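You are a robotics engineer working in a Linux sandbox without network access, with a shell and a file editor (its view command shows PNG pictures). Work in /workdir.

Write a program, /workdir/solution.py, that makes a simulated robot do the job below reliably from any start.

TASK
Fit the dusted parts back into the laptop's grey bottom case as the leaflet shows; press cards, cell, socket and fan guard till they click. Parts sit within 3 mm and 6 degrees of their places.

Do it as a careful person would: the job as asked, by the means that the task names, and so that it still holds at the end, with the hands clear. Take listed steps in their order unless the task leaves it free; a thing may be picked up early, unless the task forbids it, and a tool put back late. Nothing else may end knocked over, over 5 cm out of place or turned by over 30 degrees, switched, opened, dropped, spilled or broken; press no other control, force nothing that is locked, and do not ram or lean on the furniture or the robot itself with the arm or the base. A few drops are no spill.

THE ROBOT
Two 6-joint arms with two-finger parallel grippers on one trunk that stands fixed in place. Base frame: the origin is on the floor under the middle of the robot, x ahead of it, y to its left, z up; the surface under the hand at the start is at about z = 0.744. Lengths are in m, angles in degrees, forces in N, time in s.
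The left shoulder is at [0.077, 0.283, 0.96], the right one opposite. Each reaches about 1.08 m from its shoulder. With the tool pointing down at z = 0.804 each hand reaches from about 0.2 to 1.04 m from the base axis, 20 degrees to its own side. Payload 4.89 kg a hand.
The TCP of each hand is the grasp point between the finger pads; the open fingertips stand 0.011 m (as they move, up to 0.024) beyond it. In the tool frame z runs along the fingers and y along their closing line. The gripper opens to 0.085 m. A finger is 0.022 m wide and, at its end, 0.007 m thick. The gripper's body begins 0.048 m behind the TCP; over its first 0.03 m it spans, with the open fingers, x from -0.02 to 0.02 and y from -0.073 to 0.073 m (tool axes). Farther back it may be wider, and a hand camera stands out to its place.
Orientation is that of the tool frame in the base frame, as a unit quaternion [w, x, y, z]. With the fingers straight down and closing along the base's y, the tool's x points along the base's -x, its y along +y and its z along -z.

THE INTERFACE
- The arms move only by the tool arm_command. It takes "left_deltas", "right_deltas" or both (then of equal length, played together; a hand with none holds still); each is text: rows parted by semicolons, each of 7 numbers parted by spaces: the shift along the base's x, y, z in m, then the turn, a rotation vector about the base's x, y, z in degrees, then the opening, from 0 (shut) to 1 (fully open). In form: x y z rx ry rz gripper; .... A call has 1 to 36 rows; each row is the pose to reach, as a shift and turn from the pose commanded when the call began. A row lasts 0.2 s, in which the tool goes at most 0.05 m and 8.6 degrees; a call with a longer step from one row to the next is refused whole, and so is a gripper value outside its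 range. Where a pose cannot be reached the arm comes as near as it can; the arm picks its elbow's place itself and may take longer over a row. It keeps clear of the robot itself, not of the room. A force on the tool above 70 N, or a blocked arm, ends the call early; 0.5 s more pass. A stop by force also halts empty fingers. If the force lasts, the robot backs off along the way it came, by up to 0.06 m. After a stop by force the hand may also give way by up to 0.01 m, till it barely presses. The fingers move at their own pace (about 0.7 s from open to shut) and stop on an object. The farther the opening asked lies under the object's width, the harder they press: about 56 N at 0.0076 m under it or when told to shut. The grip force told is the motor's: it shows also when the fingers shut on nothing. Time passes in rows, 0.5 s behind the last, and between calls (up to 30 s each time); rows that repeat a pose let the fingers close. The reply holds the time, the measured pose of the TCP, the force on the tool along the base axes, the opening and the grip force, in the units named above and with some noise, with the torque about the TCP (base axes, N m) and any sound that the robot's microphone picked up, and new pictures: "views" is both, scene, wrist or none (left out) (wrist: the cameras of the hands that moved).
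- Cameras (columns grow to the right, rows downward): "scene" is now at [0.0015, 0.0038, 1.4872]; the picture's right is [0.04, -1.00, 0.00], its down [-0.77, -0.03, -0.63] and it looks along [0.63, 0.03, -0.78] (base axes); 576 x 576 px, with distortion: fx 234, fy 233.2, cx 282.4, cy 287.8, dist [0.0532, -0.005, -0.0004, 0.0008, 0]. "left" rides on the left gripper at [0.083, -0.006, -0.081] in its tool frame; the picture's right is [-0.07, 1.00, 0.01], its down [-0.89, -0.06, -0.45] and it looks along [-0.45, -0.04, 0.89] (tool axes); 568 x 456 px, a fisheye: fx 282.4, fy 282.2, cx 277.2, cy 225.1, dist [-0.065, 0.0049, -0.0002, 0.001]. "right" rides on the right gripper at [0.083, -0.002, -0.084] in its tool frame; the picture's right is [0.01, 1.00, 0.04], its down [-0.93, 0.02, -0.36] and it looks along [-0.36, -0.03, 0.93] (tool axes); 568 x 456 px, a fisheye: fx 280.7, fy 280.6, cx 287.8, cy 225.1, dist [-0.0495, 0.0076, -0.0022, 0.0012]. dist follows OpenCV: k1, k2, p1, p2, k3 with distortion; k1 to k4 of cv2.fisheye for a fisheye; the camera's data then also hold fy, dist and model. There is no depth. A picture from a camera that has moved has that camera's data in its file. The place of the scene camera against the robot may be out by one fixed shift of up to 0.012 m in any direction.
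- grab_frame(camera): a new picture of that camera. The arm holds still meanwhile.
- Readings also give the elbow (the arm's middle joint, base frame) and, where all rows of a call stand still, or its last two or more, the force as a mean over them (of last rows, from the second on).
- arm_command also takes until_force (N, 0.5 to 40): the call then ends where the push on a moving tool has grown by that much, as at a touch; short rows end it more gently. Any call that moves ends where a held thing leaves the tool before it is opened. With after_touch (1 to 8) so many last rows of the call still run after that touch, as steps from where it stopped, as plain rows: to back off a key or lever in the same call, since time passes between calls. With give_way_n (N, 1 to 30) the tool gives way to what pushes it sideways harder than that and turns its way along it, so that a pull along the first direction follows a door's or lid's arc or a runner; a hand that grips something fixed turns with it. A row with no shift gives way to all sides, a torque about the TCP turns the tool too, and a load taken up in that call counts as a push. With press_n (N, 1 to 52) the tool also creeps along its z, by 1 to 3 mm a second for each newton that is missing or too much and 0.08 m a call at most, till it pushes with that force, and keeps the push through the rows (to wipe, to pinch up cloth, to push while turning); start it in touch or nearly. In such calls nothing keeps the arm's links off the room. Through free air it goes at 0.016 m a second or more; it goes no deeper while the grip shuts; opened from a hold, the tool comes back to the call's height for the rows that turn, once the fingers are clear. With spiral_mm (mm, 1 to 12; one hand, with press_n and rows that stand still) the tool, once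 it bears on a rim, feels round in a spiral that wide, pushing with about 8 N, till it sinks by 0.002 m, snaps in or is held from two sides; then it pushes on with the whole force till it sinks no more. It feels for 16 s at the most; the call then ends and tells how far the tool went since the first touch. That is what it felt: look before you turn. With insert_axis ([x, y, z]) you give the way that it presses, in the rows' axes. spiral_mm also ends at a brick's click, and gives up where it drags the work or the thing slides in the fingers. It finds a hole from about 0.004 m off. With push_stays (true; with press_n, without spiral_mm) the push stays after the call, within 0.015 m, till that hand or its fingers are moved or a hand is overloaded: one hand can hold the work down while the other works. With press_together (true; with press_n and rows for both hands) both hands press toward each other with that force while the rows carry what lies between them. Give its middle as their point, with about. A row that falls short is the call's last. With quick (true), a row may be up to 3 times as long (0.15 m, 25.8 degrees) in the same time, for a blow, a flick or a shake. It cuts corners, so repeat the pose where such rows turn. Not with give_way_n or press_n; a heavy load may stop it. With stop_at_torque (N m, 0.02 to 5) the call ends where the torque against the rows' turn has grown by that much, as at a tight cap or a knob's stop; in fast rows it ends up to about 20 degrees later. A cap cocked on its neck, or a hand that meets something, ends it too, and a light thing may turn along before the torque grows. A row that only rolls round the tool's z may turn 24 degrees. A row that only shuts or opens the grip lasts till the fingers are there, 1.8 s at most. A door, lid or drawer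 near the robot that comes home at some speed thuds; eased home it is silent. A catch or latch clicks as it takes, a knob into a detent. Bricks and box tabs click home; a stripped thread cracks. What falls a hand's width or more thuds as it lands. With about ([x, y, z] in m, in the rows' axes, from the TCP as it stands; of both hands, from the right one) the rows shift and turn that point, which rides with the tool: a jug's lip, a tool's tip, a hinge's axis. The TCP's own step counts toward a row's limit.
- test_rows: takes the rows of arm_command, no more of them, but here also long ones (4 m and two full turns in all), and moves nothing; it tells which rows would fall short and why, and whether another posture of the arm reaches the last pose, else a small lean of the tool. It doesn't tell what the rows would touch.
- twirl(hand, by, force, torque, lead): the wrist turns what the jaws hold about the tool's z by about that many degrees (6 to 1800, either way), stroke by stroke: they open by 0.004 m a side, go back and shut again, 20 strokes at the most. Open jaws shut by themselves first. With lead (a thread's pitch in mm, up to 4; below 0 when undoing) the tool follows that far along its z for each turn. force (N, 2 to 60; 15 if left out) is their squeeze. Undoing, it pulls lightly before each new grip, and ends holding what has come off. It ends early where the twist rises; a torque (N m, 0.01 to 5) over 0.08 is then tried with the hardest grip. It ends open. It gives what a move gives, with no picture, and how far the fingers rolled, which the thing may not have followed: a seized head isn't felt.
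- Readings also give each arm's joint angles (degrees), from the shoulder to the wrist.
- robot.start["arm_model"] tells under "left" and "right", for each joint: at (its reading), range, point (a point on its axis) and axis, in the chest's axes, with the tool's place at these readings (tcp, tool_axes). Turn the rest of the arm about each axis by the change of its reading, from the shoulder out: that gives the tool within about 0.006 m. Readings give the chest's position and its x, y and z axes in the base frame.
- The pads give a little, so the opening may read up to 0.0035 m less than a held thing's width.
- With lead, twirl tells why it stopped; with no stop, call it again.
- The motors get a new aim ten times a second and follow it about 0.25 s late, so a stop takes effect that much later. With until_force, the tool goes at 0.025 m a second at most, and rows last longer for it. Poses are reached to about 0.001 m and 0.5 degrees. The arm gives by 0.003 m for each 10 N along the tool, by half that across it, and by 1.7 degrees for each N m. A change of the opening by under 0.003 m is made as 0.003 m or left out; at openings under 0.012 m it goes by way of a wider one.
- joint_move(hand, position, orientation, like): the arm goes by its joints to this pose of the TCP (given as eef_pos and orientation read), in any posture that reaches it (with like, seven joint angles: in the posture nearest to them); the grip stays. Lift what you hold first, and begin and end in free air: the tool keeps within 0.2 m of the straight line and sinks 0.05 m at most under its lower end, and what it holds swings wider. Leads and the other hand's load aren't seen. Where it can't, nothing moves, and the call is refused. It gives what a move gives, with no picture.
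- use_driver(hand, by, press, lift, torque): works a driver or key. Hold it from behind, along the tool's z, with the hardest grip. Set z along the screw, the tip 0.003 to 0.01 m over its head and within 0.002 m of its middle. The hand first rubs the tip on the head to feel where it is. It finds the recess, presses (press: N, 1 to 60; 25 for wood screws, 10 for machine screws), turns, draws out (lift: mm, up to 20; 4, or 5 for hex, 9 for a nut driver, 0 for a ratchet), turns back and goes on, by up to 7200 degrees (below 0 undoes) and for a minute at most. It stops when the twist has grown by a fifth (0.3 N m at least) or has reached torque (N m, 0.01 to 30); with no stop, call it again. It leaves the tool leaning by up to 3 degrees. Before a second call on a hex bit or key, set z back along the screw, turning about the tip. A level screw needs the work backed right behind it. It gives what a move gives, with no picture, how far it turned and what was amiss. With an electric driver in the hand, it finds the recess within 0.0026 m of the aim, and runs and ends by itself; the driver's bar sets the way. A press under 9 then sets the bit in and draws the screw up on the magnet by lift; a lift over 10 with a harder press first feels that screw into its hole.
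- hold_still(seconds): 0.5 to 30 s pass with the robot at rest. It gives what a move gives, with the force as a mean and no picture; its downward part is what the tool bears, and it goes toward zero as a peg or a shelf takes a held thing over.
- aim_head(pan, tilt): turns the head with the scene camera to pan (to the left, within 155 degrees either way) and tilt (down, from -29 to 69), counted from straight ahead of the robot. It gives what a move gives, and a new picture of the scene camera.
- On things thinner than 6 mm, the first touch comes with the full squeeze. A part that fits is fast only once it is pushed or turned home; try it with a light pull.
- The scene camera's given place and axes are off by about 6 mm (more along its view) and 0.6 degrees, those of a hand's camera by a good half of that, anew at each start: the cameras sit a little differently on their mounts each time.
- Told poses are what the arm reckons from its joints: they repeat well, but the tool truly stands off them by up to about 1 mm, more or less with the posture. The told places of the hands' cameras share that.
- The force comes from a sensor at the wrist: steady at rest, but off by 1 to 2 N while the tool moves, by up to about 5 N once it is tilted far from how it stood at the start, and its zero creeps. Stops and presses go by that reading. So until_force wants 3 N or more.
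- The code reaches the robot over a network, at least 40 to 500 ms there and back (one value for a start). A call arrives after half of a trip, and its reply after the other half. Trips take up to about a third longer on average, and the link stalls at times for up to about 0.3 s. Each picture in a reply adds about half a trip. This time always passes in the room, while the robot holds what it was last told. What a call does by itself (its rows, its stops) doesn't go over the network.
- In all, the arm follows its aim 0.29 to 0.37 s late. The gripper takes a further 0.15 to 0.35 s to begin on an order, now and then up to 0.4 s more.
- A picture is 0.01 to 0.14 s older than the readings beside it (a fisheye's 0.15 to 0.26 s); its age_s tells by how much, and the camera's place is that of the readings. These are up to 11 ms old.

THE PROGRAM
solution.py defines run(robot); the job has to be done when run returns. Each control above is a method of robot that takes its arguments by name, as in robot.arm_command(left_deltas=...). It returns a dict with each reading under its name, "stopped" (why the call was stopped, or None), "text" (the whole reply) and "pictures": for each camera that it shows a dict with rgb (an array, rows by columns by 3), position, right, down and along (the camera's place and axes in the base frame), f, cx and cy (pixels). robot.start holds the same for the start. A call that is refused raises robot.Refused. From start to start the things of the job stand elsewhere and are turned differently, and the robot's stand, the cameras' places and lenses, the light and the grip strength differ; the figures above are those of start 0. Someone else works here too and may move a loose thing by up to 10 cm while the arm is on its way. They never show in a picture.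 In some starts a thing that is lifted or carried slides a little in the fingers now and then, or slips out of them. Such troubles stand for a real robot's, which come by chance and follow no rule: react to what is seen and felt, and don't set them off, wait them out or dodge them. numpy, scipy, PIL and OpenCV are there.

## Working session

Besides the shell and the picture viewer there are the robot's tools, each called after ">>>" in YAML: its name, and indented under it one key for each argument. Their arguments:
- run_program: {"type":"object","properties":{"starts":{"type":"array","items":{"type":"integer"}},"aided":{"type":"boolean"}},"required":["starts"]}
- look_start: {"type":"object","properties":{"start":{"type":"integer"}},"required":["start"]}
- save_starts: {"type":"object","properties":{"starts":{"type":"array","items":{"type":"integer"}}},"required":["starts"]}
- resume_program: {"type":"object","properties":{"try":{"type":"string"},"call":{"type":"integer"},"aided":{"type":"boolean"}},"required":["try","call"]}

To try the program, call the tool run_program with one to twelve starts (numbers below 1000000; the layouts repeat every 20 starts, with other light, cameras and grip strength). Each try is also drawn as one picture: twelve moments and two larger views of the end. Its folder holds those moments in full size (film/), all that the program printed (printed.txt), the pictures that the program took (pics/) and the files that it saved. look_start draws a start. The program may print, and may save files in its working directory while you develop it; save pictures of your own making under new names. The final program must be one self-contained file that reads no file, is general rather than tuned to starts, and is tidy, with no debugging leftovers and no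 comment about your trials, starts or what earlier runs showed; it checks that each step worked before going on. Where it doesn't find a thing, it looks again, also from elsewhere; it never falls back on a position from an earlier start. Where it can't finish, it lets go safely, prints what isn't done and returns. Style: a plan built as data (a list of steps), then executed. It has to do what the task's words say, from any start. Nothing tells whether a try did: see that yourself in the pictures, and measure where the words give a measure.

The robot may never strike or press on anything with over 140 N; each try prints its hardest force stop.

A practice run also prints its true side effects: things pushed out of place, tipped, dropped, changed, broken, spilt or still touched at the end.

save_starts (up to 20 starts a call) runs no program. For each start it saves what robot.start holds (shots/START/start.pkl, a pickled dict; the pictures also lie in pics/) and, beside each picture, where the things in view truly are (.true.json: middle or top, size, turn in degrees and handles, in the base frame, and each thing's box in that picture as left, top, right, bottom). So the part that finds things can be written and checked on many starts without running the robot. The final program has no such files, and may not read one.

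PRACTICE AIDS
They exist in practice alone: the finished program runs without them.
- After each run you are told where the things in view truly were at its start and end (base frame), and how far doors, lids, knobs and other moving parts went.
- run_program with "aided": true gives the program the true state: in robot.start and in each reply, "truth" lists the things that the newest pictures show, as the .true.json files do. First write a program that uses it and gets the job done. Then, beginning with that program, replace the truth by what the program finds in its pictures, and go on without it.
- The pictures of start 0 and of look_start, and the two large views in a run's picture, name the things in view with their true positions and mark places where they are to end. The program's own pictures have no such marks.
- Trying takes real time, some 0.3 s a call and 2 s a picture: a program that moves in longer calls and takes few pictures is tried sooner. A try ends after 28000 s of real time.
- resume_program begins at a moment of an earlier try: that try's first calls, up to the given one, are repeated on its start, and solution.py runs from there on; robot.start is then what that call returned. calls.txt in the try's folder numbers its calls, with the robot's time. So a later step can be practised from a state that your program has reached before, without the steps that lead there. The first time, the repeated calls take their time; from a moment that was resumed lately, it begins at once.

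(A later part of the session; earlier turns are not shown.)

```bash
cd /workdir; cat src/p4_vision.py; sed -n 232,262p src/p7_job.py; cat dev/rec.py dev/drop.py dev/mk.sh
```

```text
# ------------------------------------------------------------------------------------------ vision

def tone(rgb):
    """Log brightness and two log colour ratios; shadows change only the first."""
    mix = np.float32([[1 / 3, 1, -0.5], [1 / 3, -1, -0.5], [1 / 3, 0, 1]])
    return np.log(np.float32(rgb) + 15) @ mix


def sample(image, pixels):
    pixels = np.float32(pixels)
    return cv2.remap(image, pixels[..., 0], pixels[..., 1], cv2.INTER_LINEAR, borderMode=cv2.BORDER_REPLICATE)


class Lens:
    """What has been learnt about a camera: how it really sits, and its colour cast."""

    def __init__(self):
        self.mount = np.eye(4)
        self.gain = np.ones(3, np.float32)


class Picture:
    """hand is the pose of the tool that carries the camera; riders are the (shape, pose on the tool) in front of it."""

    def __init__(self, data, lens, hand=None, riders=()):
        self.rgb, self.lens, self.hand, self.riders = np.asarray(data["rgb"]), lens, hand, list(riders)
        self.fisheye = data.get("model") == "fisheye"
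        self.focal = np.array([data["f"], data.get("fy", data["f"])])
        self.middle = np.array([data["cx"], data["cy"]])
        self.dist = np.array(data.get("dist", np.zeros(5)), float)
        self.told = np.eye(4)
        self.told[:3, :3] = Rotation.from_matrix(np.array([data["right"], data["down"], data["along"]]).T).as_matrix()
        self.told[:3, 3] = np.array(data["position"]) * 1000

    @property
    def pose(self):
        return self.told @ self.lens.mount

    @property
    def eye(self):
        return self.pose[:3, 3]

    def in_tool_frame(self):
        other = copy.copy(self)
        other.told, other.hand = inv(self.hand) @ self.told, np.eye(4)
        return other

    def project(self, points):
        local, k = apply(inv(self.pose), points), self.dist
        if self.fisheye:
            out = np.hypot(local[..., 0], local[..., 1]) + 1e-9
            angle = np.arctan2(out, local[..., 2])
            flat = local[..., :2] * (angle * np.polyval([*k[::-1], 1], angle ** 2) / out)[..., None]
        else:
            flat = np.clip(local[..., :2] / np.maximum(local[..., 2:], 1), -2, 2)
            flat = flat * np.polyval([k[4], k[1], k[0], 1], norm(flat) ** 2)[..., None]
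        return flat * self.focal + self.middle

    def inside(self, pixels):
        size = np.array(self.rgb.shape[1::-1])
        framed = np.all((pixels > 4) & (pixels < size - 5), -1)
        return framed & (norm(pixels - self.middle) < 0.47 * size[0]) if self.fisheye else framed

    def shows(self, points, covers=()):
        """Which points are in the picture, and not behind the fingers or the other (shape, pose) covers."""
        shown = self.inside(self.project(points))
        for shape, pose in [*((shape, self.hand @ pose) for shape, pose in self.riders), *covers]:
            eye, local = apply(inv(pose), self.eye), apply(inv(pose), points)
            near = shown & (norm(np.cross(unit(local - eye), eye)) < shape.extent)
            if near.any():
                shown[near] = shape.cast(eye, local[near])[0] > norm(local[near] - eye)
        return shown

    def smoothed(self, blur):
        return cv2.GaussianBlur(np.float32(self.rgb), (0, 0), blur) * self.lens.gain

    @cached_property
    def image(self):
        return self.smoothed(0.6)

    def tones(self, points):
        return tone(sample(self.image, self.project(points)[None])[0])

    def flattened(self, places):
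        """The picture as it falls on a grid of places, and which of them show."""
        coarse = places[2::4, 2::4]
        shown = np.uint8(self.shows(coarse.reshape(-1, 3))).reshape(coarse.shape[:2])
        shrink = norm(places[0, 1] - places[0, 0]) * self.focal[0] / (self.eye[2] - places[0, 0, 2])
        image = sample(self.smoothed(max(0.3, 0.3 * shrink)), self.project(places))
        return image, cv2.resize(shown, places.shape[1::-1]) > 0


def level_grid(pose, size, pitch):
    x, y = (np.arange(-side / 2, side / 2, pitch) for side in np.broadcast_to(size, 2))
    return apply(pose, np.dstack(np.broadcast_arrays(x, y[:, None], 0)))


def likeness(tones, colour, shade=0.25):
    """From 0 to 1: how well tones go with the colours of these numbers, allowing for shade and gloss."""
    wanted = tone(RGB)[colour]
    hue, seen = wanted[..., 1:], tones[..., 1:]
    fullness = np.clip(np.sum(seen * hue, -1) / (np.sum(hue * hue, -1) + 1e-6), 0.6, 1.4)
    hue_error = norm(seen - fullness[..., None] * hue) / (0.14 + 0.1 * norm(hue))
    light_error = np.maximum(abs(tones[..., 0] - wanted[..., 0]) - shade, 0) / 0.4
    return np.exp(-0.5 * (hue_error ** 2 + light_error ** 2))


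class Overview:
    """A view from straight above, stitched from pictures, in which to search for shapes."""

    def __init__(self, pictures, pose, size, pitch):
        self.pictures, self.pose, self.pitch = pictures, pose, pitch
        self.places = level_grid(pose, size, pitch)
        total, weights = 0, 1e-30
        for picture in pictures:
            image, shown = picture.flattened(self.places)
            weight = (shown * unit(picture.eye - self.places)[..., 2] ** 40)[..., None]
            total, weights = total + weight * image, weights + weight
        shown = cv2.erode(np.uint8(weights > 1e-25), np.ones((3, 3)))
        self.image = np.float32(total / weights)
        tones = tone(self.image)
        self.colours = [None] + [np.float32(likeness(tones, colour) * shown) for colour in range(1, len(NAMES))]
        slopes = cv2.Scharr(tones, -1, 1, 0, scale=1 / 16) + 1j * cv2.Scharr(tones, -1, 0, 1, scale=1 / 16)
        grain = shown * np.sum(slopes ** 2, 2) / (np.sum(abs(slopes) ** 2, 2) + 0.15 ** 2)
        self.edges = []
        for heading in np.arange(12) * np.pi / 12:
            match = np.float32(np.maximum(-(grain * np.exp(-2j * heading)).real, 0) ** 2)
            self.edges.append((match + 2 * cv2.dilate(match, np.ones((3, 3)))) / 3)

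    def search(self, shape, count=4, slant=0):
        """The likeliest level poses of the shape, as (score, pose), the best first.

        Bare tray round it counts in favour. At a slant it may mirror anything, so then its colours don't count.
        """
        points, colours = shape.patches
        rim, ways = shape.edge_points[shape.outline], shape.edge_ways[shape.outline]
        margin, span = int(norm(shape.surround).max() / self.pitch) + 2, shape.radius / self.pitch
        stride = 1 if span < 14 else 2
        rows, columns = self.places.shape[:2]
        colour_maps = {colour: np.pad(self.colours[colour], margin) for colour in (*set(colours), BARE_TRAY)}
        edge_maps = [np.pad(edges, margin) for edges in self.edges]

        def summed(layers, places):
            total = np.zeros(self.places[::stride, ::stride].shape[:2], np.float32)
            for layer, (x, y, _) in zip(layers, np.round(places / self.pitch).astype(int) + margin):
                total += layer[y:y + rows:stride, x:x + columns:stride]
            return total / len(places)

        def share(colour, places):
            return summed(itertools.repeat(colour_maps[colour]), places)

        found = []
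        for yaw in np.linspace(0, 360, 4 * max(6, round(span / 2 + 1)), endpoint=False):
            turn = frame(yaw=yaw, pitch=slant)
            headings = np.round(np.degrees(np.arctan2(*apply(turn, ways).T[1::-1])) / 15).astype(int) % 12
            score = np.sqrt(summed([edge_maps[heading] for heading in headings], apply(turn, rim)))
            score *= 0.8 + 0.2 * share(BARE_TRAY, apply(turn, shape.surround))
            for colour in () if slant else set(colours):
                score *= (share(colour, apply(turn, points[colours == colour])) + 0.02) ** float(np.mean(colours == colour) / 2)
            for _ in range(count):
                _, best, _, (column, row) = cv2.minMaxLoc(score)
                found.append((best, self.places[row * stride, column * stride], yaw))
                cv2.circle(score, (column, row), int(span / stride / 2) + 1, 0, -1)
        chosen = []
        for score, place, yaw in sorted(found, key=lambda entry: -entry[0]):
            if all(norm(place - other) > shape.radius / 2 or abs(wrap((yaw - turn) * shape.folds)) > 50 * shape.folds
                   for _, other, turn in chosen) and len(chosen) < count:
                chosen.append((score, place, yaw))
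        face = np.median(points[:, 2])
        return [(score, raised(frame(*place, yaw + yaw_of(self.pose)), -face)) for score, place, yaw in chosen]


def edge_candidates(picture, shape, pose, reach, covers):
    """Looks across each visible edge sample for the picture's three best edges within reach (pixels).

    Gives their distances and strengths, and how each distance answers to a nudge of the pose.
    """
    among = np.flatnonzero(picture.shows(apply(pose, shape.edge_points), covers))
    if len(among):
        among, across, change = shape.edges_seen(apply(inv(pose), picture.eye), among)
    if not len(among):
        return np.zeros((0, 3)), np.zeros((0, 3)), np.zeros((0, 6)), among
    points = shape.edge_points[among]
    pixels = picture.project(apply(pose, points))
    flow = np.stack([picture.project(apply(pose, points + 0.1 * axis)) - pixels for axis in np.eye(3)], -1) * 10
    along = unit(np.einsum("nij,nj->ni", flow, shape.edge_ways[among]))
    normal = along[:, ::-1] * (1, -1)
    normal *= np.sign(np.einsum("ni,nij,nj->n", normal, flow, across))[:, None]
    shift = np.einsum("ni,nij->nj", normal, flow)

    steps = np.arange(-np.ceil(reach) - 1, np.ceil(reach) + 1.1, 0.5)
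    line = pixels[:, None] + steps[:, None] * normal[:, None]
    profile = sum(sample(picture.image, line + side * along[:, None]) for side in (-1.3, 0, 1.3)) / 3
    slope = profile[:, 2:] - profile[:, :-2]
    signed = np.einsum("nsc,nc->ns", slope, unit(np.nan_to_num(change)))
    response = np.where((norm(change) > 55)[:, None], signed, norm(slope))
    before, here, after = response[:, :-2], response[:, 1:-1], response[:, 2:]
    peak = np.where((here > before) & (here >= after) & (here > 0), here, 0)
    place = steps[2:-2] + 0.25 * (after - before) / np.maximum(2 * here - before - after, 1e-6)
    best = np.argsort(-peak, 1)[:, :3]
    peak, place = np.take_along_axis(peak, best, 1), np.take_along_axis(place, best, 1)
    faint = 5 + 0.05 * profile.mean((1, 2))[:, None]
    strength = peak ** 2 / (peak ** 2 + faint ** 2) * np.sqrt(peak / (peak[:, :1] + 1e-6))
    return np.where(peak > 0, place, 0), strength, np.c_[shift, np.radians(np.cross(points, shift))], among


def fit(shape, pose, pictures, doubt, reach=6.0, covers=(), pivot=None):
    """Fits the shape's edges to the pictures. doubt is how far off the pose may be, per axis of its own or of a pivot.

    Gives the pose, the share of the visible edge samples that lie on an edge, and their number.
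    """
    expected, pivot = pose, np.eye(4) if pivot is None else inv(pose) @ pivot
    leverage = np.array([offset(pivot, step @ pivot) for step in nudge(np.eye(6))]) / doubt
    stiffness = leverage @ leverage.T
    for reach in (reach, (reach + 3) / 2.5, 2.5):
        found = [edge_candidates(picture, shape, pose, reach, covers)[:3] for picture in pictures]
        place, strength, answer = (np.vstack(column) for column in zip(*found))
        if len(place) < 8:
            return pose, 0.0, len(place)
        change, strain = np.zeros(6), offset(expected, pose)
        for spread in np.geomspace(reach / 2, max(reach / 6, 0.55), 8):
            belief = strength * np.exp(-0.5 * ((place - (answer @ change)[:, None]) / spread) ** 2)
            belief /= (belief.sum(1, keepdims=True) + 0.4) * spread ** 2 * max(1, len(place) / 60)
            change = np.linalg.solve((answer.T * belief.sum(1)) @ answer + stiffness,
                                     answer.T @ (belief * place).sum(1) - stiffness @ strain)
        pose = pose @ nudge(change)
    agreement = strength * np.exp(-0.5 * ((place - (answer @ change)[:, None]) / 0.7) ** 2)
    return pose, float(agreement.max(1).mean()), len(place)


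def best_fit(fits):
    return max(fits, key=lambda result: result[1])


def colour_match(shape, pose, pictures):
    """From 0 to 1: how well the pictures show all of the shape's colours at this pose."""
    points, colours = apply(pose, shape.patches[0]), shape.patches[1]
    matches = []
    for picture in pictures:
        tones = picture.tones(points)
        tones[:, 0] -= np.clip(np.median((tones - tone(RGB)[colours])[:, 0]), -0.6, 0.3)
        matches.append(likeness(tones, colours))
    kinds, counts = np.unique(colours, return_counts=True)
    best = [np.mean(np.array(matches)[:, colours == kind], 1).max() for kind in kinds]
    return float(np.exp(np.average(np.log(np.maximum(best, 0.02)), weights=counts + counts.mean())))


def measure(shape, rough, pictures, steep=False):
    """The pose of a part that the first picture shows about here, however high and aslant it lies."""
    ray = rough[:3, 3] - pictures[0].eye
    slants = ring(17, 6) + ring(34, 8) if steep else [(0, 0)] + ring(8, 4) * int(shape.radius > 33)
    heights = (-6, 0, 6) if shape.radius < 100 else (-4, 4, 12, 20)
    starts = [frame(*ray * height / ray[2]) @ rough @ frame(0, 0, 0, 0, *slant) for height in heights for slant in slants]
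    fits = sorted((fit(shape, start, pictures, (5, 5, 5, 6, 6, 8), 6 + shape.radius / 20) for start in starts),
                  key=lambda result: -result[1])
    free = best_fit(fit(shape, pose, pictures, (5, 5, 5, 6, 6, 8), 4) for pose, _, _ in fits[:3])
    level = fit(shape, levelled(free[0]), pictures, (5, 5, 5, 0.2, 0.2, 8), 4)
    return level if level[1] > free[1] - 0.025 else free


def calibrate(pictures, spot, size=300, pitch=0.5):
    """Finds how a camera really sits on its hand: rays from two pictures to the same speck must meet."""
    lens, specks, pairs = pictures[0].lens, [], []
    places = level_grid(frame(*spot), size, pitch)
    sift = cv2.SIFT_create(900, contrastThreshold=0.012, enable_precise_upscale=True)
    for picture in pictures:
        image, shown = picture.flattened(places)
        keys, looks = sift.detectAndCompute(np.uint8(np.sqrt(np.clip(image.mean(2), 0, 255) * 255)), np.uint8(shown))
        specks.append((places[0, 0] + pitch * np.reshape([(*key.pt, 0) for key in keys], (-1, 3)), looks))
    for (i, (first, first_looks)), (j, (second, second_looks)) in itertools.combinations(enumerate(specks), 2):
        if min(len(first), len(second)) > 10 and norm(pictures[i].eye - pictures[j].eye) > 25:
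            matches = [(best.distance, best.queryIdx, best.trainIdx)
                       for best, rival in cv2.BFMatcher().knnMatch(first_looks, second_looks, k=2)
                       if best.distance < 0.7 * rival.distance]
            pairs += [(i, j, *first[a], *second[b]) for _, a, b in sorted(matches) if norm(first[a] - second[b]) < 25][:80]
    if len(pairs) < 100:
        return False
    pairs = np.array(pairs)
    told = np.array([picture.told for picture in pictures])[pairs[:, :2].astype(int)]
    poses = told @ lens.mount
    rays = unit(np.einsum("nkij,nki->nkj", poses[..., :3, :3], pairs[:, 2:].reshape(-1, 2, 3) - poses[..., :3, 3]))

    def gaps(mount):
        poses = told @ nudge(mount)
        ways = np.einsum("nkij,nkj->nki", poses[..., :3, :3], rays)
        return np.sum(unit(np.cross(ways[:, 0], ways[:, 1])) * (poses[:, 0, :3, 3] - poses[:, 1, :3, 3]), 1)

    rough = least_squares(gaps, np.zeros(6), loss="soft_l1", f_scale=0.3)
    result = least_squares(gaps, rough.x, loss="cauchy", f_scale=0.15)
    lens.mount = nudge(result.x)
    return np.median(abs(result.fun)) < 0.6


        self.use(min(self.arms, key=lambda arm: norm(arm.base - spot) - 150 * (arm is self.arm)))
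        pictures = [self.look(spot, 130 + 0.7 * size, slant=slant) for slant in (3, 28)]
        overview = Overview(pictures, frame(*spot), 2 * size + 130, np.clip(size / 35, 0.8, 2))
        ground, best, sighting = Ground(self.case, self.done), 0.0, None
        for steep, count, slant in [(False, 3, 0), (True, 3, 0)] + [(True, 6, 45)] * (step.part is CELL):
            if best > 0.1:
                break
            for face, rough in (entry for face in faces for entry in self.candidates(step, [face], overview, count, slant)):
                pose, edges, _ = measure(face, rough, pictures, steep)
                score = edges * np.sqrt(colour_match(face, pose, pictures)) * face.test(pose, pictures)
                in_view = all(picture.shows(apply(pose, face.patches[0])).mean() > 0.45 for picture in pictures)
                margin = (score - face.least) * (1 if in_view else 0.1)
                if margin > best and not ground.rules_out(face, pose, 3.5):
                    best, sighting = margin, Sighting(face, pose, pictures[0], in_view)
        return sighting

    def way_round(self, part, pose):
        """Looks at the part's sides from two opposite corners for its mark."""
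        corner = (yaw_of(pose) - yaw_of(self.case)) % 90
        pictures = [self.look(pose[:3, 3], 140, corner + turn, slant=42) for turn in (45, -135)]

        def lightness(option):
            points = apply(option, part.mark)
            picture = max(pictures, key=lambda picture: unit(picture.eye - points.mean(0)) @ option[:3, 1])
            return np.percentile(picture.tones(points)[:, 0], 30)

        return max((pose @ frame(yaw=360 * n / part.folds) for n in range(part.folds)), key=lightness)

    def places_to_look(self, step):
        """Where the part may be, the likeliest first, each with the faces that it may show there."""
        upright, every = [step.part], [step.part, *step.part.fallen]

import pickle, time, sys
np.set_printoptions(precision=2, suppress=True, linewidth=200)
_picture = Arm.picture
_count = [0]
def _rec_picture(self):
    p = _picture(self)
    p.n = _count[0]; _count[0] += 1
    with open('pics.pkl', 'ab') as f:
        pickle.dump(dict(png=cv2.imencode('.png', p.rgb)[1], told=p.told, focal=p.focal, middle=p.middle, dist=p.dist, side=self.side, tool=self.pose, width=self.width,
                         mount=self.lens.mount, gain=self.lens.gain), f)
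    return p
Arm.picture = _rec_picture
def LOG(*a):
    with open('log.txt', 'a') as f: print(*a, file=f)
def _f(v): return ' '.join('%.2f'%x for x in np.ravel(v))
_move = Arm.move
_calls=[0]
def _rec_move(self, *targets, **kw):
    want = targets[-1] if targets else self.pose
    r = _move(self, *targets, **kw)
    extra = {k: v for k, v in self.reply.items() if not k.startswith(('left', 'right', 'chest', 'head', 'stopped')) and k not in ('text', 'pictures', 'truth', 'time_s', 'stopped')}
    if len(targets) < 2 or r:
        e = Rotation.from_matrix(self.pose[:3,:3] @ want[:3,:3].T).as_rotvec(degrees=True)
        LOG('   mv t%.0f' % self.reply['time_s'], self.side[0], {k: (round(v,1) if isinstance(v,float) else v) for k, v in kw.items() if k not in ('rest', 'stride')}, 'z %.1f' % self.pose[2,3], 'err', _f((self.pose - want)[:3, 3]), '|', _f(e), 'F', np.round(self.force,1), 'w %.1f' % self.width,
            'g %.0f' % self.reply[self.side + '_finger_force'], ('STOP' if 'as was asked' in r else r) if r else '', extra or '')
    if kw.get('press_n') or kw.get('spiral_mm') or r:
        with open('texts.txt', 'a') as f: print(kw, [l for l in self.reply['text'].split('\n') if not l.startswith(('left_', 'right_', 'chest', 'head'))], file=f)
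    return r
Arm.move = _rec_move
_fit = fit
_depth = [0]
def fit(shape, pose, pictures, doubt, *a, **kw):
    r = _fit(shape, pose, pictures, doubt, *a, **kw)
    who = sys._getframe(1).f_code.co_name
    if not _depth[0] and not who.startswith('<'):
        LOG('  fit', who, shape.name, 'pics', [p.n for p in pictures], 'moved', _f(offset(pose, r[0])), 'score %.2f n %d' % r[1:3])
        with open('fits.pkl', 'ab') as f: pickle.dump((who, shape.name, [(p.n, inv(p.pose) @ r[0]) for p in pictures], r[1]), f)
    return r
_measure = measure
def measure(shape, rough, pictures, *a, **kw):
    _depth[0] += 1
    r = _measure(shape, rough, pictures, *a, **kw)
    _depth[0] -= 1
    LOG('  measure', shape.name, 'pics', [p.n for p in pictures], 'at', np.round(r[0][:3,3],1), 'yaw %.1f tilt %.1f' % (yaw_of(r[0]), tilt_of(r[0])), 'e %.2f c %.2f' % (r[1], colour_match(shape, r[0], pictures)))
    with open('fits.pkl', 'ab') as f: pickle.dump(('measure', shape.name, [(p.n, inv(p.pose) @ r[0]) for p in pictures], r[1]), f)
    return r
def _wrap(name, show):
    inner = getattr(Job, name)
    def outer(self, *a, **kw):
        try: r = inner(self, *a, **kw)
        except Trouble as t:
            LOG(' TROUBLE', name, t); raise
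        s = show(self, a, r)
        if s: LOG(' ' + name.upper(), s)
        return r
    setattr(Job, name, outer)
def _hold(j, r):
    at = (inv(frame(*r.grip.at, r.grip.across - 90)) @ r.carrying)[0, 3] - (inv(frame(*r.grip.at, r.grip.across - 90)) @ r.grip.tool(r.lean))[0, 3]
    return '%s w%d lean %d slide %.0f' % (r.arm.side[0], r.grip.width, r.lean, at) + (' stand%.1f' % r.stand) * int(r.stand > 0.5) + ' camlow' * int(apply(r.goal @ r.carrying, r.arm.camera)[2] - j.case[2, 3] < 90) + ' RELAY' * int(min(norm((j.case @ frame(*s) - r.goal)[:2, 3]) for s in (BATTERY_BAY, BATTERY_LABEL)) < 5)
_wrap('choose', lambda j, a, r: _hold(j, r))
_wrap('find_case', lambda j, a, r: 'floor %.2f mount %s' % (j.arm.floor, _f(offset(np.eye(4), j.arm.lens.mount))))
_wrap('find', lambda j, a, r: r and '%s at %s tilt %.0f' % (r.part.name, np.round((inv(j.case) @ r.pose)[:3, 3]), tilt_of(r.pose)))
_wrap('attempt', lambda j, a, r: None)
class _Counter:
    def __init__(s, robot): s.robot, s.start, s.n = robot, robot.start, 0
    def __getattr__(s, k):
        f = getattr(s.robot, k)
        if k == 'Refused': return f
        def g(**kw):
            s.n += 1
            return f(**kw)
        return g
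def _pic_state(p): return dict(rgb=p.rgb, told=p.told, focal=p.focal, middle=p.middle, dist=p.dist, fisheye=p.fisheye, hand=p.hand, n=p.n)
def save_state(job, name):
    pickle.dump(dict(case=job.case, done=[PLAN.index(s) for s in job.done], arm=job.arms.index(job.arm),
                     arms=[{k: v for k, v in a.__dict__.items() if k not in ('robot', 'lens', 'reply')} for a in job.arms], lens=[a.lens.__dict__ for a in job.arms],
                     views={job.arms.index(a): [_pic_state(p) for p in v] for a, v in job.views.items()}), open('state_%s.pkl' % name, 'wb'))
    LOG(' STATE', name, 'call', job.robot.n)
def load_state(robot, path):
    d = pickle.load(open(path, 'rb')); job = Job.__new__(Job); job.robot = robot; job.arms = []
    for a, l in zip(d['arms'], d['lens']):
        A = Arm.__new__(Arm); A.__dict__.update(a); A.robot = robot; A.lens = Lens(); A.lens.__dict__.update(l); A.reply = robot.start; job.arms.append(A)
    job.case, job.arm = d['case'], job.arms[d['arm']]
    shapes = {s.name: s for s in globals().values() if isinstance(s, Shape)}
    job.done = [PLAN[k] for k in d.get('done',[])]; job.views = {}; job.snags = []; job.last_seen = None; job.board_lifted = False
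    for k, v in d['views'].items():
        job.views[job.arms[k]] = []
        for r in v:
            p = Picture.__new__(Picture); p.__dict__.update(r); p.lens = job.arms[k].lens; p.riders = [(gripper_shape(85), np.eye(4))]; job.views[job.arms[k]].append(p)
    return job
_carry_out = Job.carry_out
def _carry_out_saving(self, step):
    try: _carry_out(self, step); ok = True
    except Trouble: ok = False
    LOG(' FIT_PART %s %s t=%.0f' % (step.part.name, ok, self.arm.reply['time_s']))
    if isinstance(self.robot, _Counter): save_state(self, str(PLAN.index(step)))
    if not ok: raise Trouble('failed')
Job.carry_out = _carry_out_saving
_prepare = Job.prepare
def _prepare_saving(self):
    _prepare(self)
    if isinstance(self.robot, _Counter): save_state(self, 'p')
Job.prepare = _prepare_saving
_run = run
def run(robot): _run(_Counter(robot))
# lets go of each part once in mid-carry; carries on after failures
_travel=Job.travel;_dropped=set();_rng=[None]
DROP=globals().get('DROP',range(16))
def _drop_travel(self,target,hull,**kw):
    k=_cur[0]
    if self.arm.holding and kw.get('stride')==30 and k not in _dropped and k in DROP:
        _dropped.add(k);arm=self.arm
        route=arm.path(self.aloft(arm.pose,hull),self.aloft(target,hull),27);n=_rng[0].integers(1,len(route)+1)
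        arm.move(self.aloft(arm.pose,hull),*route[:n],stride=30)
        arm.move(frame(*unit((route[-1]-route[0])[:3,3])*30)@arm.pose,stride=10,opening=arm.width+8)
        raise Trouble('DROPPED')
    return _travel(self,target,hull,**kw)
Job.travel=_drop_travel;_cur=[None]
def run(robot):
    _rng[0]=np.random.default_rng(int(robot.start['pictures']['left']['rgb'].sum()))
    job=Job(_Counter(robot));job.prepare();bad=0
    import builtins
    globals()['print']=lambda *a,**k: builtins.print(*a,**k) if k else None
    for k,step in enumerate(PLAN):
        _cur[0]=k
        try: job.carry_out(step)
        except Trouble:
            builtins.print('FAILED',step.part.name);bad+=1
            if k==0 or bad>2: break
    if not bad:
        for step in job.review(): builtins.print('review',step.part.name);job.carry_out(step)
    job.arm.park()
#!/bin/bash
# mk.sh extra.py -> solution.py
cd /workdir/src; cat p[1-9]*.py > ../solution.py; cd ../dev; for f in "$@"; do cat $f >> ../solution.py; done
```

```bash
cd /workdir; ls runs | tail -30; ls runs/*044* | head -40; cat dev/lg.py dev/mv.sh dev/res.sh dev/x.py dev/insp.py dev/show.py dev/z.py dev/ed.py
```

```text
038_start0
038_start1
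039_start100
039_start101
039_start102
039_start103
039_start104
039_start105
039_start106
039_start107
039_start108
039_start109
039_start110
039_start111
040_start63
041_start76
042_start63
043_start63
044_start112
044_start113
044_start114
044_start115
044_start116
044_start117
044_start118
044_start119
044_start125
044_start126
044_start127
044_start128
runs/044_start112:
calls.txt
film
film.png
fits.pkl
log.txt
pics
pics.pkl
printed.txt
solution.py
state_0.pkl
state_1.pkl
state_10.pkl
state_11.pkl
state_12.pkl
state_13.pkl
state_14.pkl
state_15.pkl
state_2.pkl
state_3.pkl
state_4.pkl
state_5.pkl
state_6.pkl
state_7.pkl
state_8.pkl
state_9.pkl
state_p.pkl
texts.txt

runs/044_start113:
calls.txt
film
film.png
fits.pkl
log.txt
pics
pics.pkl
printed.txt
solution.py
state_0.pkl
import sys,re,glob,numpy as np
# lg.py RUN [part ...|bad] : one compact line per part
for d in sorted(glob.glob('/workdir/runs/%s*'%sys.argv[1])):
  txt=open(d+'/log.txt').read()
  print('==',d.split('/')[-1],len(re.findall('FIT_PART .* True',txt)),'fitted',(re.findall(r'mv t(\d+)',txt) or ['?'])[-1],'s')
  for b in txt.split(' STATE'):
    m=re.search(r'FIT_PART (.*) (True|False)',b);name=m.group(1) if m else 'x'
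    if len(sys.argv)>2 and not any(a in name or (a=='bad' and (b.count('TROUBLE attempt')>b.count('DROPPED') or 'False' in b or 'RELAY' in b or 'force on the' in b or b.count('measure')>25 and 0)) for a in sys.argv[2:]): continue
    o=[];best=None;state='find_case'
    for l in b.split('\n')[1:]:
        if l.startswith('  measure'):
            e,c=map(float,re.search(r' e (\S+) c (\S+)',l).groups());n=re.search(r'\[(\d+),',l).group(1)
            if best and best[0]==n: best[1].append(e*c**.5);o.pop()
            else: best=(n,[e*c**.5])
            o.append('see#%s '%n+'/'.join('%d'%(100*v) for v in sorted(best[1])[::-1][:2]))
            continue
        best=None
        if l.startswith('  fit'):
            w=l.split()[1];v=np.array(re.search(r'moved (.*) score',l).group(1).split(),float);sc=float(re.search(r'score (\S+)',l).group(1));n=re.search(r'\[(\d+)',l).group(1)
            big=abs(v[:3]).max()>.9 or abs(v[3:]).max()>2.5
            if w=='check' or big or sc<.45: o.append('%s#%s'%(w[:4],n)+'(%.1f %.1f %.1f%s)'%(*v[:3],' r%.0f,%.0f,%.0f'%tuple(v[3:]) if abs(v[3:]).max()>2 else '')+('s%d'%(sc*100) if sc<.6 else ''))
            state=w
        elif 'CHOOSE' in l: o.append(re.sub(r' (lean|slide|cant) -?0\b| flip \d+','',l[8:]))
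        elif l.startswith(' FIND ') and ('bad' in sys.argv or 'TROUBLE' in b): o.append('@'+re.sub(r' +',' ',l[6:]).replace(name+' at ','').replace(' tilt 0','').replace('.',''))
        elif ' mv ' in l:
            e=np.array(re.search(r'err (.*) \|',l).group(1).split(),float);F=np.array(re.search(r'F \[(.*?)\]',l).group(1).split(),float)
            if "'until_force': 4" in l:
                if state=='seat': o.append('v%.1f'%(e[2]-3))
                elif 'STOP' in l and state=='pick': o.append('b%.1f'%e[2])
            elif "'until_force': 3" in l and state=='find_case': o.append('touch%.1f'%(e[2]-4))
            elif 'until_force' in l and 'STOP' in l: o.append('GUARD%.1f'%e[2])
            if 'heard' in l: o.append(re.search(r"heard': '(.*?)'",l).group(1)+'@%.0f/%.0f'%(F[2],np.hypot(*F[:2])))
            if 'stopped' in l: o.append('!'+l[l.index('):')+2:][:28])
        elif 'TROUBLE attempt' in l or 'TROUBLE find' in l: o.append('**'+l[9:58].replace('attempt ','')+'**')
        elif 'FIND_CASE' in l: o.append(l[11:23])
        elif 'FIT_PART' in l: o.append(l.split()[-1]+(' FAILED' if 'False' in l else ''))
    if o: print(name[:7],':',re.sub(r'(see#\S+ \S+ )((?:see#\S+ \S+ ){2,})(see#)',lambda m:m[1]+'..%d more.. '%m[2].count('#')+m[3],' '.join(o)).replace('stopped in row','').replace('! the held thing left the too ','').replace("something is in the fingers' way",'blocked'))
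#!/bin/bash
# mv.sh RUN FROMPATTERN : terse move log
cat /workdir/runs/$1*/log.txt | sed -n "/$2/,\$p" | sed -e "s/{'stops so far.*//" -e 's/ | .* F / F/' -e 's/   mv t[0-9]* [lr] //' -e "s/{}//" -e "s/'//g" -e 's/until_force/uf/' -e 's/opening/o/' -e 's/  */ /g' | cut -c1-120
#!/bin/bash
# res.sh RUN STATE FROM TO : builds a solution that resumes; prints the call number
d=$(ls -d /workdir/runs/$1*); n=$(grep "STATE $2 " $d/log.txt | awk '{print $4}'); echo $(basename $d) call $n
cat > x.py <<F
def run(robot):
    job=load_state(_Counter(robot),'$d/state_$2.pkl');job.robot.n=$n
    for step in PLAN[$3:$4]: job.carry_out(step)
F
./mk.sh rec.py x.py
def run(robot):
    s,spot,a=('63',(823,-170,770),1) if robot.start['time_s']<820 else ('76',(690,90,760),0)
    job=load_state(_Counter(robot),'/workdir/runs/034_start%s/state_6.pkl'%s);job.arm=job.arms[a]
    for arm in job.arms: arm.note(robot.start);arm.opening=min(arm.width,85)
    _find=job.find;first=[1]
    def find(step):
        if first: first.pop();job.last_seen=frame(*spot)
        return _find(step)
    job.find=find
    try: job.carry_out(PLAN[7])
    except Trouble as t: print('FAILED',t)
    job.arm.park()
from lib import *
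# insp.py RUN STEP n [n ...] : replays Job.inspect on recorded pictures
def replay(run,k,ns,P=None):
    P=P or load_run(run);d=glob.glob('/workdir/runs/%s*'%run)[0]
    st=pickle.load(open(d+'/state_%s.pkl'%(k-1 if k else 'p'),'rb'))
    job=Job(Fake(0));job.case=st['case'];job.done=PLAN[:k];job.use=lambda a:None;step=PLAN[k]
    for n in ns:
        it=iter(P[n:n+2]);job.look=lambda *a,**kw:next(it)
        a,b=P[n].eye,P[n+1].eye;h=130+.7*step.part.radius
        spot=a+(a-b)*np.tan(np.radians(3))/(np.tan(np.radians(28))-np.tan(np.radians(3)));spot=spot+P[n].hand[:3,2]*h
        t=time.time();s=job.inspect(step,[step.part,*step.part.fallen],frame(*spot))
        yield n,s,time.time()-t
if __name__=='__main__':
    for n,s,t in replay(sys.argv[1],int(sys.argv[2]),map(int,sys.argv[3:])): print(n,s and (s.part.name,s.pose[:3,3].round(),round(tilt_of(s.pose)),s.in_view),'%.0fs'%t,end=' | ',flush=True)
    print()
from lib import *
# show.py RUN who:part[:k] ...
d=glob.glob('/workdir/runs/%s*'%sys.argv[1])[0];P=load_run(sys.argv[1]);F=[]
with open(d+'/fits.pkl','rb') as f:
    while True:
        try:F.append(pickle.load(f))
        except Exception:break
shapes=SHAPES
ims=[];N=int(os.environ.get('N',380));pad=float(os.environ.get('PAD',1.6))
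for a in sys.argv[2:]:
    n,*w=a.split(':');n=int(n);p=P[n]
    c=[(f[3],f[1],T) for f in F for k,T in f[2] if k==n and (not w or w[0] in f[0] or w[0] in f[1])]
    if w and w[0]=='raw' or not c: ims.append(cv2.resize(gam(p.rgb),(N,N*456//568)));continue
    _,name,T=max(c,key=lambda e:e[0]-shapes[e[1]].radius/100)
    im=overlay(p,shapes[name],p.pose@T,N,pad if shapes[name].radius<80 else 1.05,draw=len(w)<2);cv2.putText(im,a,(4,14),0,.5,(255,255,0));ims.append(im)
save('a',grid(ims,int(os.environ.get('C',4))))
from lib import *
# z.py RUN x y z size n n ... : zoom on a place
P=load_run(sys.argv[1]);x,y,z,r=map(float,sys.argv[2:6])
save('a',grid([overlay(P[int(n)],CELL,frame(x,y,z),int(os.environ.get('N',300)),1,rad=r,draw=False) for n in sys.argv[6:]],int(os.environ.get('C',4))))
def sub(f,a,b,n=1):
    import glob
    f=glob.glob('/workdir/src/%s_*.py'%f)[0] if '.' not in f else f
    s=open(f).read(); assert s.count(a)==n or (n==0 and a in s),(f,a,s.count(a)); open(f,'w').write(s.replace(a,b))
```

```bash
cd /workdir/dev; python lg.py 044_start115 bad | cut -c1-1800; python lg.py 044_start117 speaker| cut -c1-1500; python lg.py 044_start126 speaker | cut -c1-1500; N=480 C=4 python show.py 044_start117 226:raw 227:raw 294:raw 295:raw
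```

```text
== 044_start115 6 fitted 2091 s
memory  : see#106 66/27 @[ -54 -175 2] l w30 lean 24 stand2.5 pick#108(0.1 -0.1 0.9) **DROPPED** see#110 70/36 @[-44 -94 1] l w68 lean 32 slide -8 stand1.9 RELAY **the fingers missed it** b33.5 see#114 62/36 @[-46 -96 0] l w30 lean 24 stand2.5 b7.1 **the fingers missed it** see#118 70/33 @[-46 -94 0] l w68 lean -40 slide 4 stand7.6 in_h#122(1.1 0.6 0.2)s55 seat#122(-0.2 2.2 -0.0)s7 **the mainboard isn't where it was** v48.3 see#124 68/38 @[44 23 1] l w30 lean 24 stand2.5 b7.1 **the fingers missed it** see#128 68/68 see#131 66/38 @[44 23 0] r w30 lean -24 slide 8 stand2.5 b8.1 **blocked** see#135 73/73 see#138 66/39 @[134 191 6] r w68 lean -28 slide 8 stand7.1 **the fingers missed it** b35.3 see#142 72/44 @[134 191 6] r w68 lean -32 slide -4 stand7.3 seat#146(1.5 -0.1 -0.0)s9 **the mainboard isn't where it was** v37.4 see#148 69/38 @[34 27 10] l w30 lean 24 slide -17 stand2.5 **the fingers missed it** b45.7 see#152 66/39 @[34 29 11] l w68 lean -24 stand7.0 seat#156(1.2 0.5 -0.0)s8 **the mainboard isn't where it was** v37.1 t=1002 FAILED
cell : see#158 45/31 see#160 41/36 see#170 92/23 @[-115 -48 3] l w20 lean -16 stand3.2 **DROPPED** see#174 85/74 @[86 19 12] tilt 14 l w20 lean -16 stand3.2 b2.0 **the fingers missed it** see#178 74/69 @[85 22 12] tilt 22 l w20 lean -16 stand3.2 in_h#182(0.1 0.9 -0.5 r3,-0,0) seat#182(0.1 -1.2 -0.0)s16 **the mainboard isn't where it was** v34.0 see#184 84/84 ..6 more.. see#207 59/58 @[323 -71 1] tilt 36 r w20 lean -36 stand3.1 pick#209(-0.3 -0.6 -1.1)s42 **it has been moved** see#211 54/54 ..7 more.. see#236 64/60 @cell, upside down at [-26 169 4] tilt 16 l w20 lean -32 stand3.1 RELAY b10.7 **blocked** see#240 65/56 @cell, upside down at [-26 169 4] tilt 17 l w20 lean 28 stand3.1 RELAY pick#242(-0.1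 -1.7 -3.2)s46 b16.3 **blocked** see#244 64/57 @cell, upside down at [-25 170 -3] l w20 lean -16 stand3.1 RELAY b17.0 **blocked** see#248 61/54 @cell, upside down at [-25 171 4] tilt 21 l w20 lean -24 stand3.1 RELAY pick#250(1.9 1.5 0.9)s24 **it has been moved** see#252 63/57 @cell, upside down at [-25 170 6] tilt 15 l w20 lean -36 stand3.1 RELAY b8.9 **blocked** see#256 66/58 @cell, upside down at [-25 169 5] tilt 15 r w20 lean 36 stand3.1 RELAY pick#258(1.7 0.5 -0.6)s33 **it has been moved** t=1762 FAILED
flash c : see#260 77/31 @[264 -74 3] r w22 lean -24 pick#262(-0.3 -0.5 1.0) **DROPPED** see#264 78/64 @[199 -61 6] r w22 lean -24 in_h#268(-0.1 -0.9 -0.1) seat#268(-1.9 0.1 -0.0)s20 **the mainboard isn't where it was** v44.3 see#270 59/53 @[90 26 12] r w22 lean -24 seat#274(-2.4 -0.7 -0.0)s19 **the mainboard isn't where it was** v44.2 see#276 65/51 @[92 27 12] tilt 6 l w22 lean -24 in_h#280(0.3 1.0 0.2 r1,-0,-3) seat#280(-1.6 0.3 -0.0)s18 **the mainboard isn't where it was** v42.9 see#282 66/54 @[94 25 12] tilt 10 l w22 lean -24 seat#286(-1.0 0.6 -0.0)s19 **the mainboard isn't where it was** v42.0 see#288 65/58 @[90 26 12] tilt 7 l w22 lean -24 seat#292(-1.3 0.6 -0.0)s18 **the mainboard isn't where it was** v42.2 see#294 63/55 @[89 26 12] tilt 9 l w22 lean -24 seat#298(-1.2 1.0 0.0)s19 **the mainboard isn't where it was** v41.8 see#300 67/55 @[91 27 12] tilt 11 l w22 lean -24 seat#304(-0.2 1.5 0.0)s17 **the mainboard isn't where it was** v41.6 see#306 65/56 @[90 27 12] tilt 10 l w22 lean -24 seat#310(-0.5 1.8 -0.0)s16 **the mainboard isn't where it was** v41.4 see#312 65/57 @[93 27 12] tilt 9 l w22 lean -24 seat#316(-1.1 -0.1 0.0)s16 **the mainboard isn't where it was** v42.2 t=2091 FAILED
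== 044_start117 15 fitted 2449 s
speaker : see#218 73/72 @[ 257 -118 -4] r w56 pick#220(-0.3 -0.4 -0.9) **DROPPED** see#222 70/63 @speaker, upside down at [ -90 -149 -4] tilt 36 r w56 lean 20 slide -7 RELAY pick#224(-0.4 -0.7 2.3)s50 b43.7 see#226 62/62 ..3 more.. see#235 81/59 @[ 339 -189 -4] r w56 v0.2 chec#241(0.5 -0.7 0.9) t=1581
speaker : see#243 24/18 ..7 more.. see#275 69/68 @speaker, on its side at [-157 72 8] tilt 8 l w56 lean 16 slide -7 RELAY pick#279(-0.0 -1.4 -1.2)s18 **it has been moved** see#281 72/72 see#284 64/64 see#286 79/61 @speaker, upside down at [-95 -47 13] tilt 7 l w56 lean 12 slide -7 RELAY **DROPPED** see#290 70/69 @speaker, upside down at [-124 -51 12] l w56 lean 12 slide -7 RELAY b41.8 see#294 71/67 ..12 more.. see#337 82/80 @[138 111 -7] tilt 43 r w56 lean -52 slide 7 stand0.6 pick#339(0.5 0.7 1.2)s34 **it has been moved** see#341 75/67 see#344 89/77 @speaker, upside down at [ 138 -104 1] tilt 44 r w56 lean 28 slide -7 RELAY pick#346(-0.5 1.5 0.0 r-0,0,-5)s28 **it has been moved** see#348 80/79 ..11 more.. see#389 71/70 @speaker, on its side at [-164 79 -3] tilt 23 l w56 lean -12 slide 7 RELAY pick#393(-1.9 0.5 -1.1)s43 **it has been moved** see#395 68/68 ..15 more.. see#444 75/75 t=2723 FAILED
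== 044_start126 15 fitted 1777 s
speaker : see#230 77/71 @[ 360 -109 -3] r w56 **DROPPED** see#234 61/59 @speaker, upside down at [ 88 -99 5] tilt 7 l w56 lean 12 slide -7 RELAY b42.6 see#238 74/71 ..3 more.. see#247 74/43 @[ 289 -130 -4] r w56 v4.0 v3.4 v5.4 v1.0 chec#255(-0.5 0.4 0.1 r3,-0,-0) t=1566
speaker : see#257 14/14 ..10 more.. see#295 73/60 @[139 100 9] tilt 53 **it is out of reach** see#297 70/67 ..15 more.. see#346 70/70 t=2044 FAILED
```

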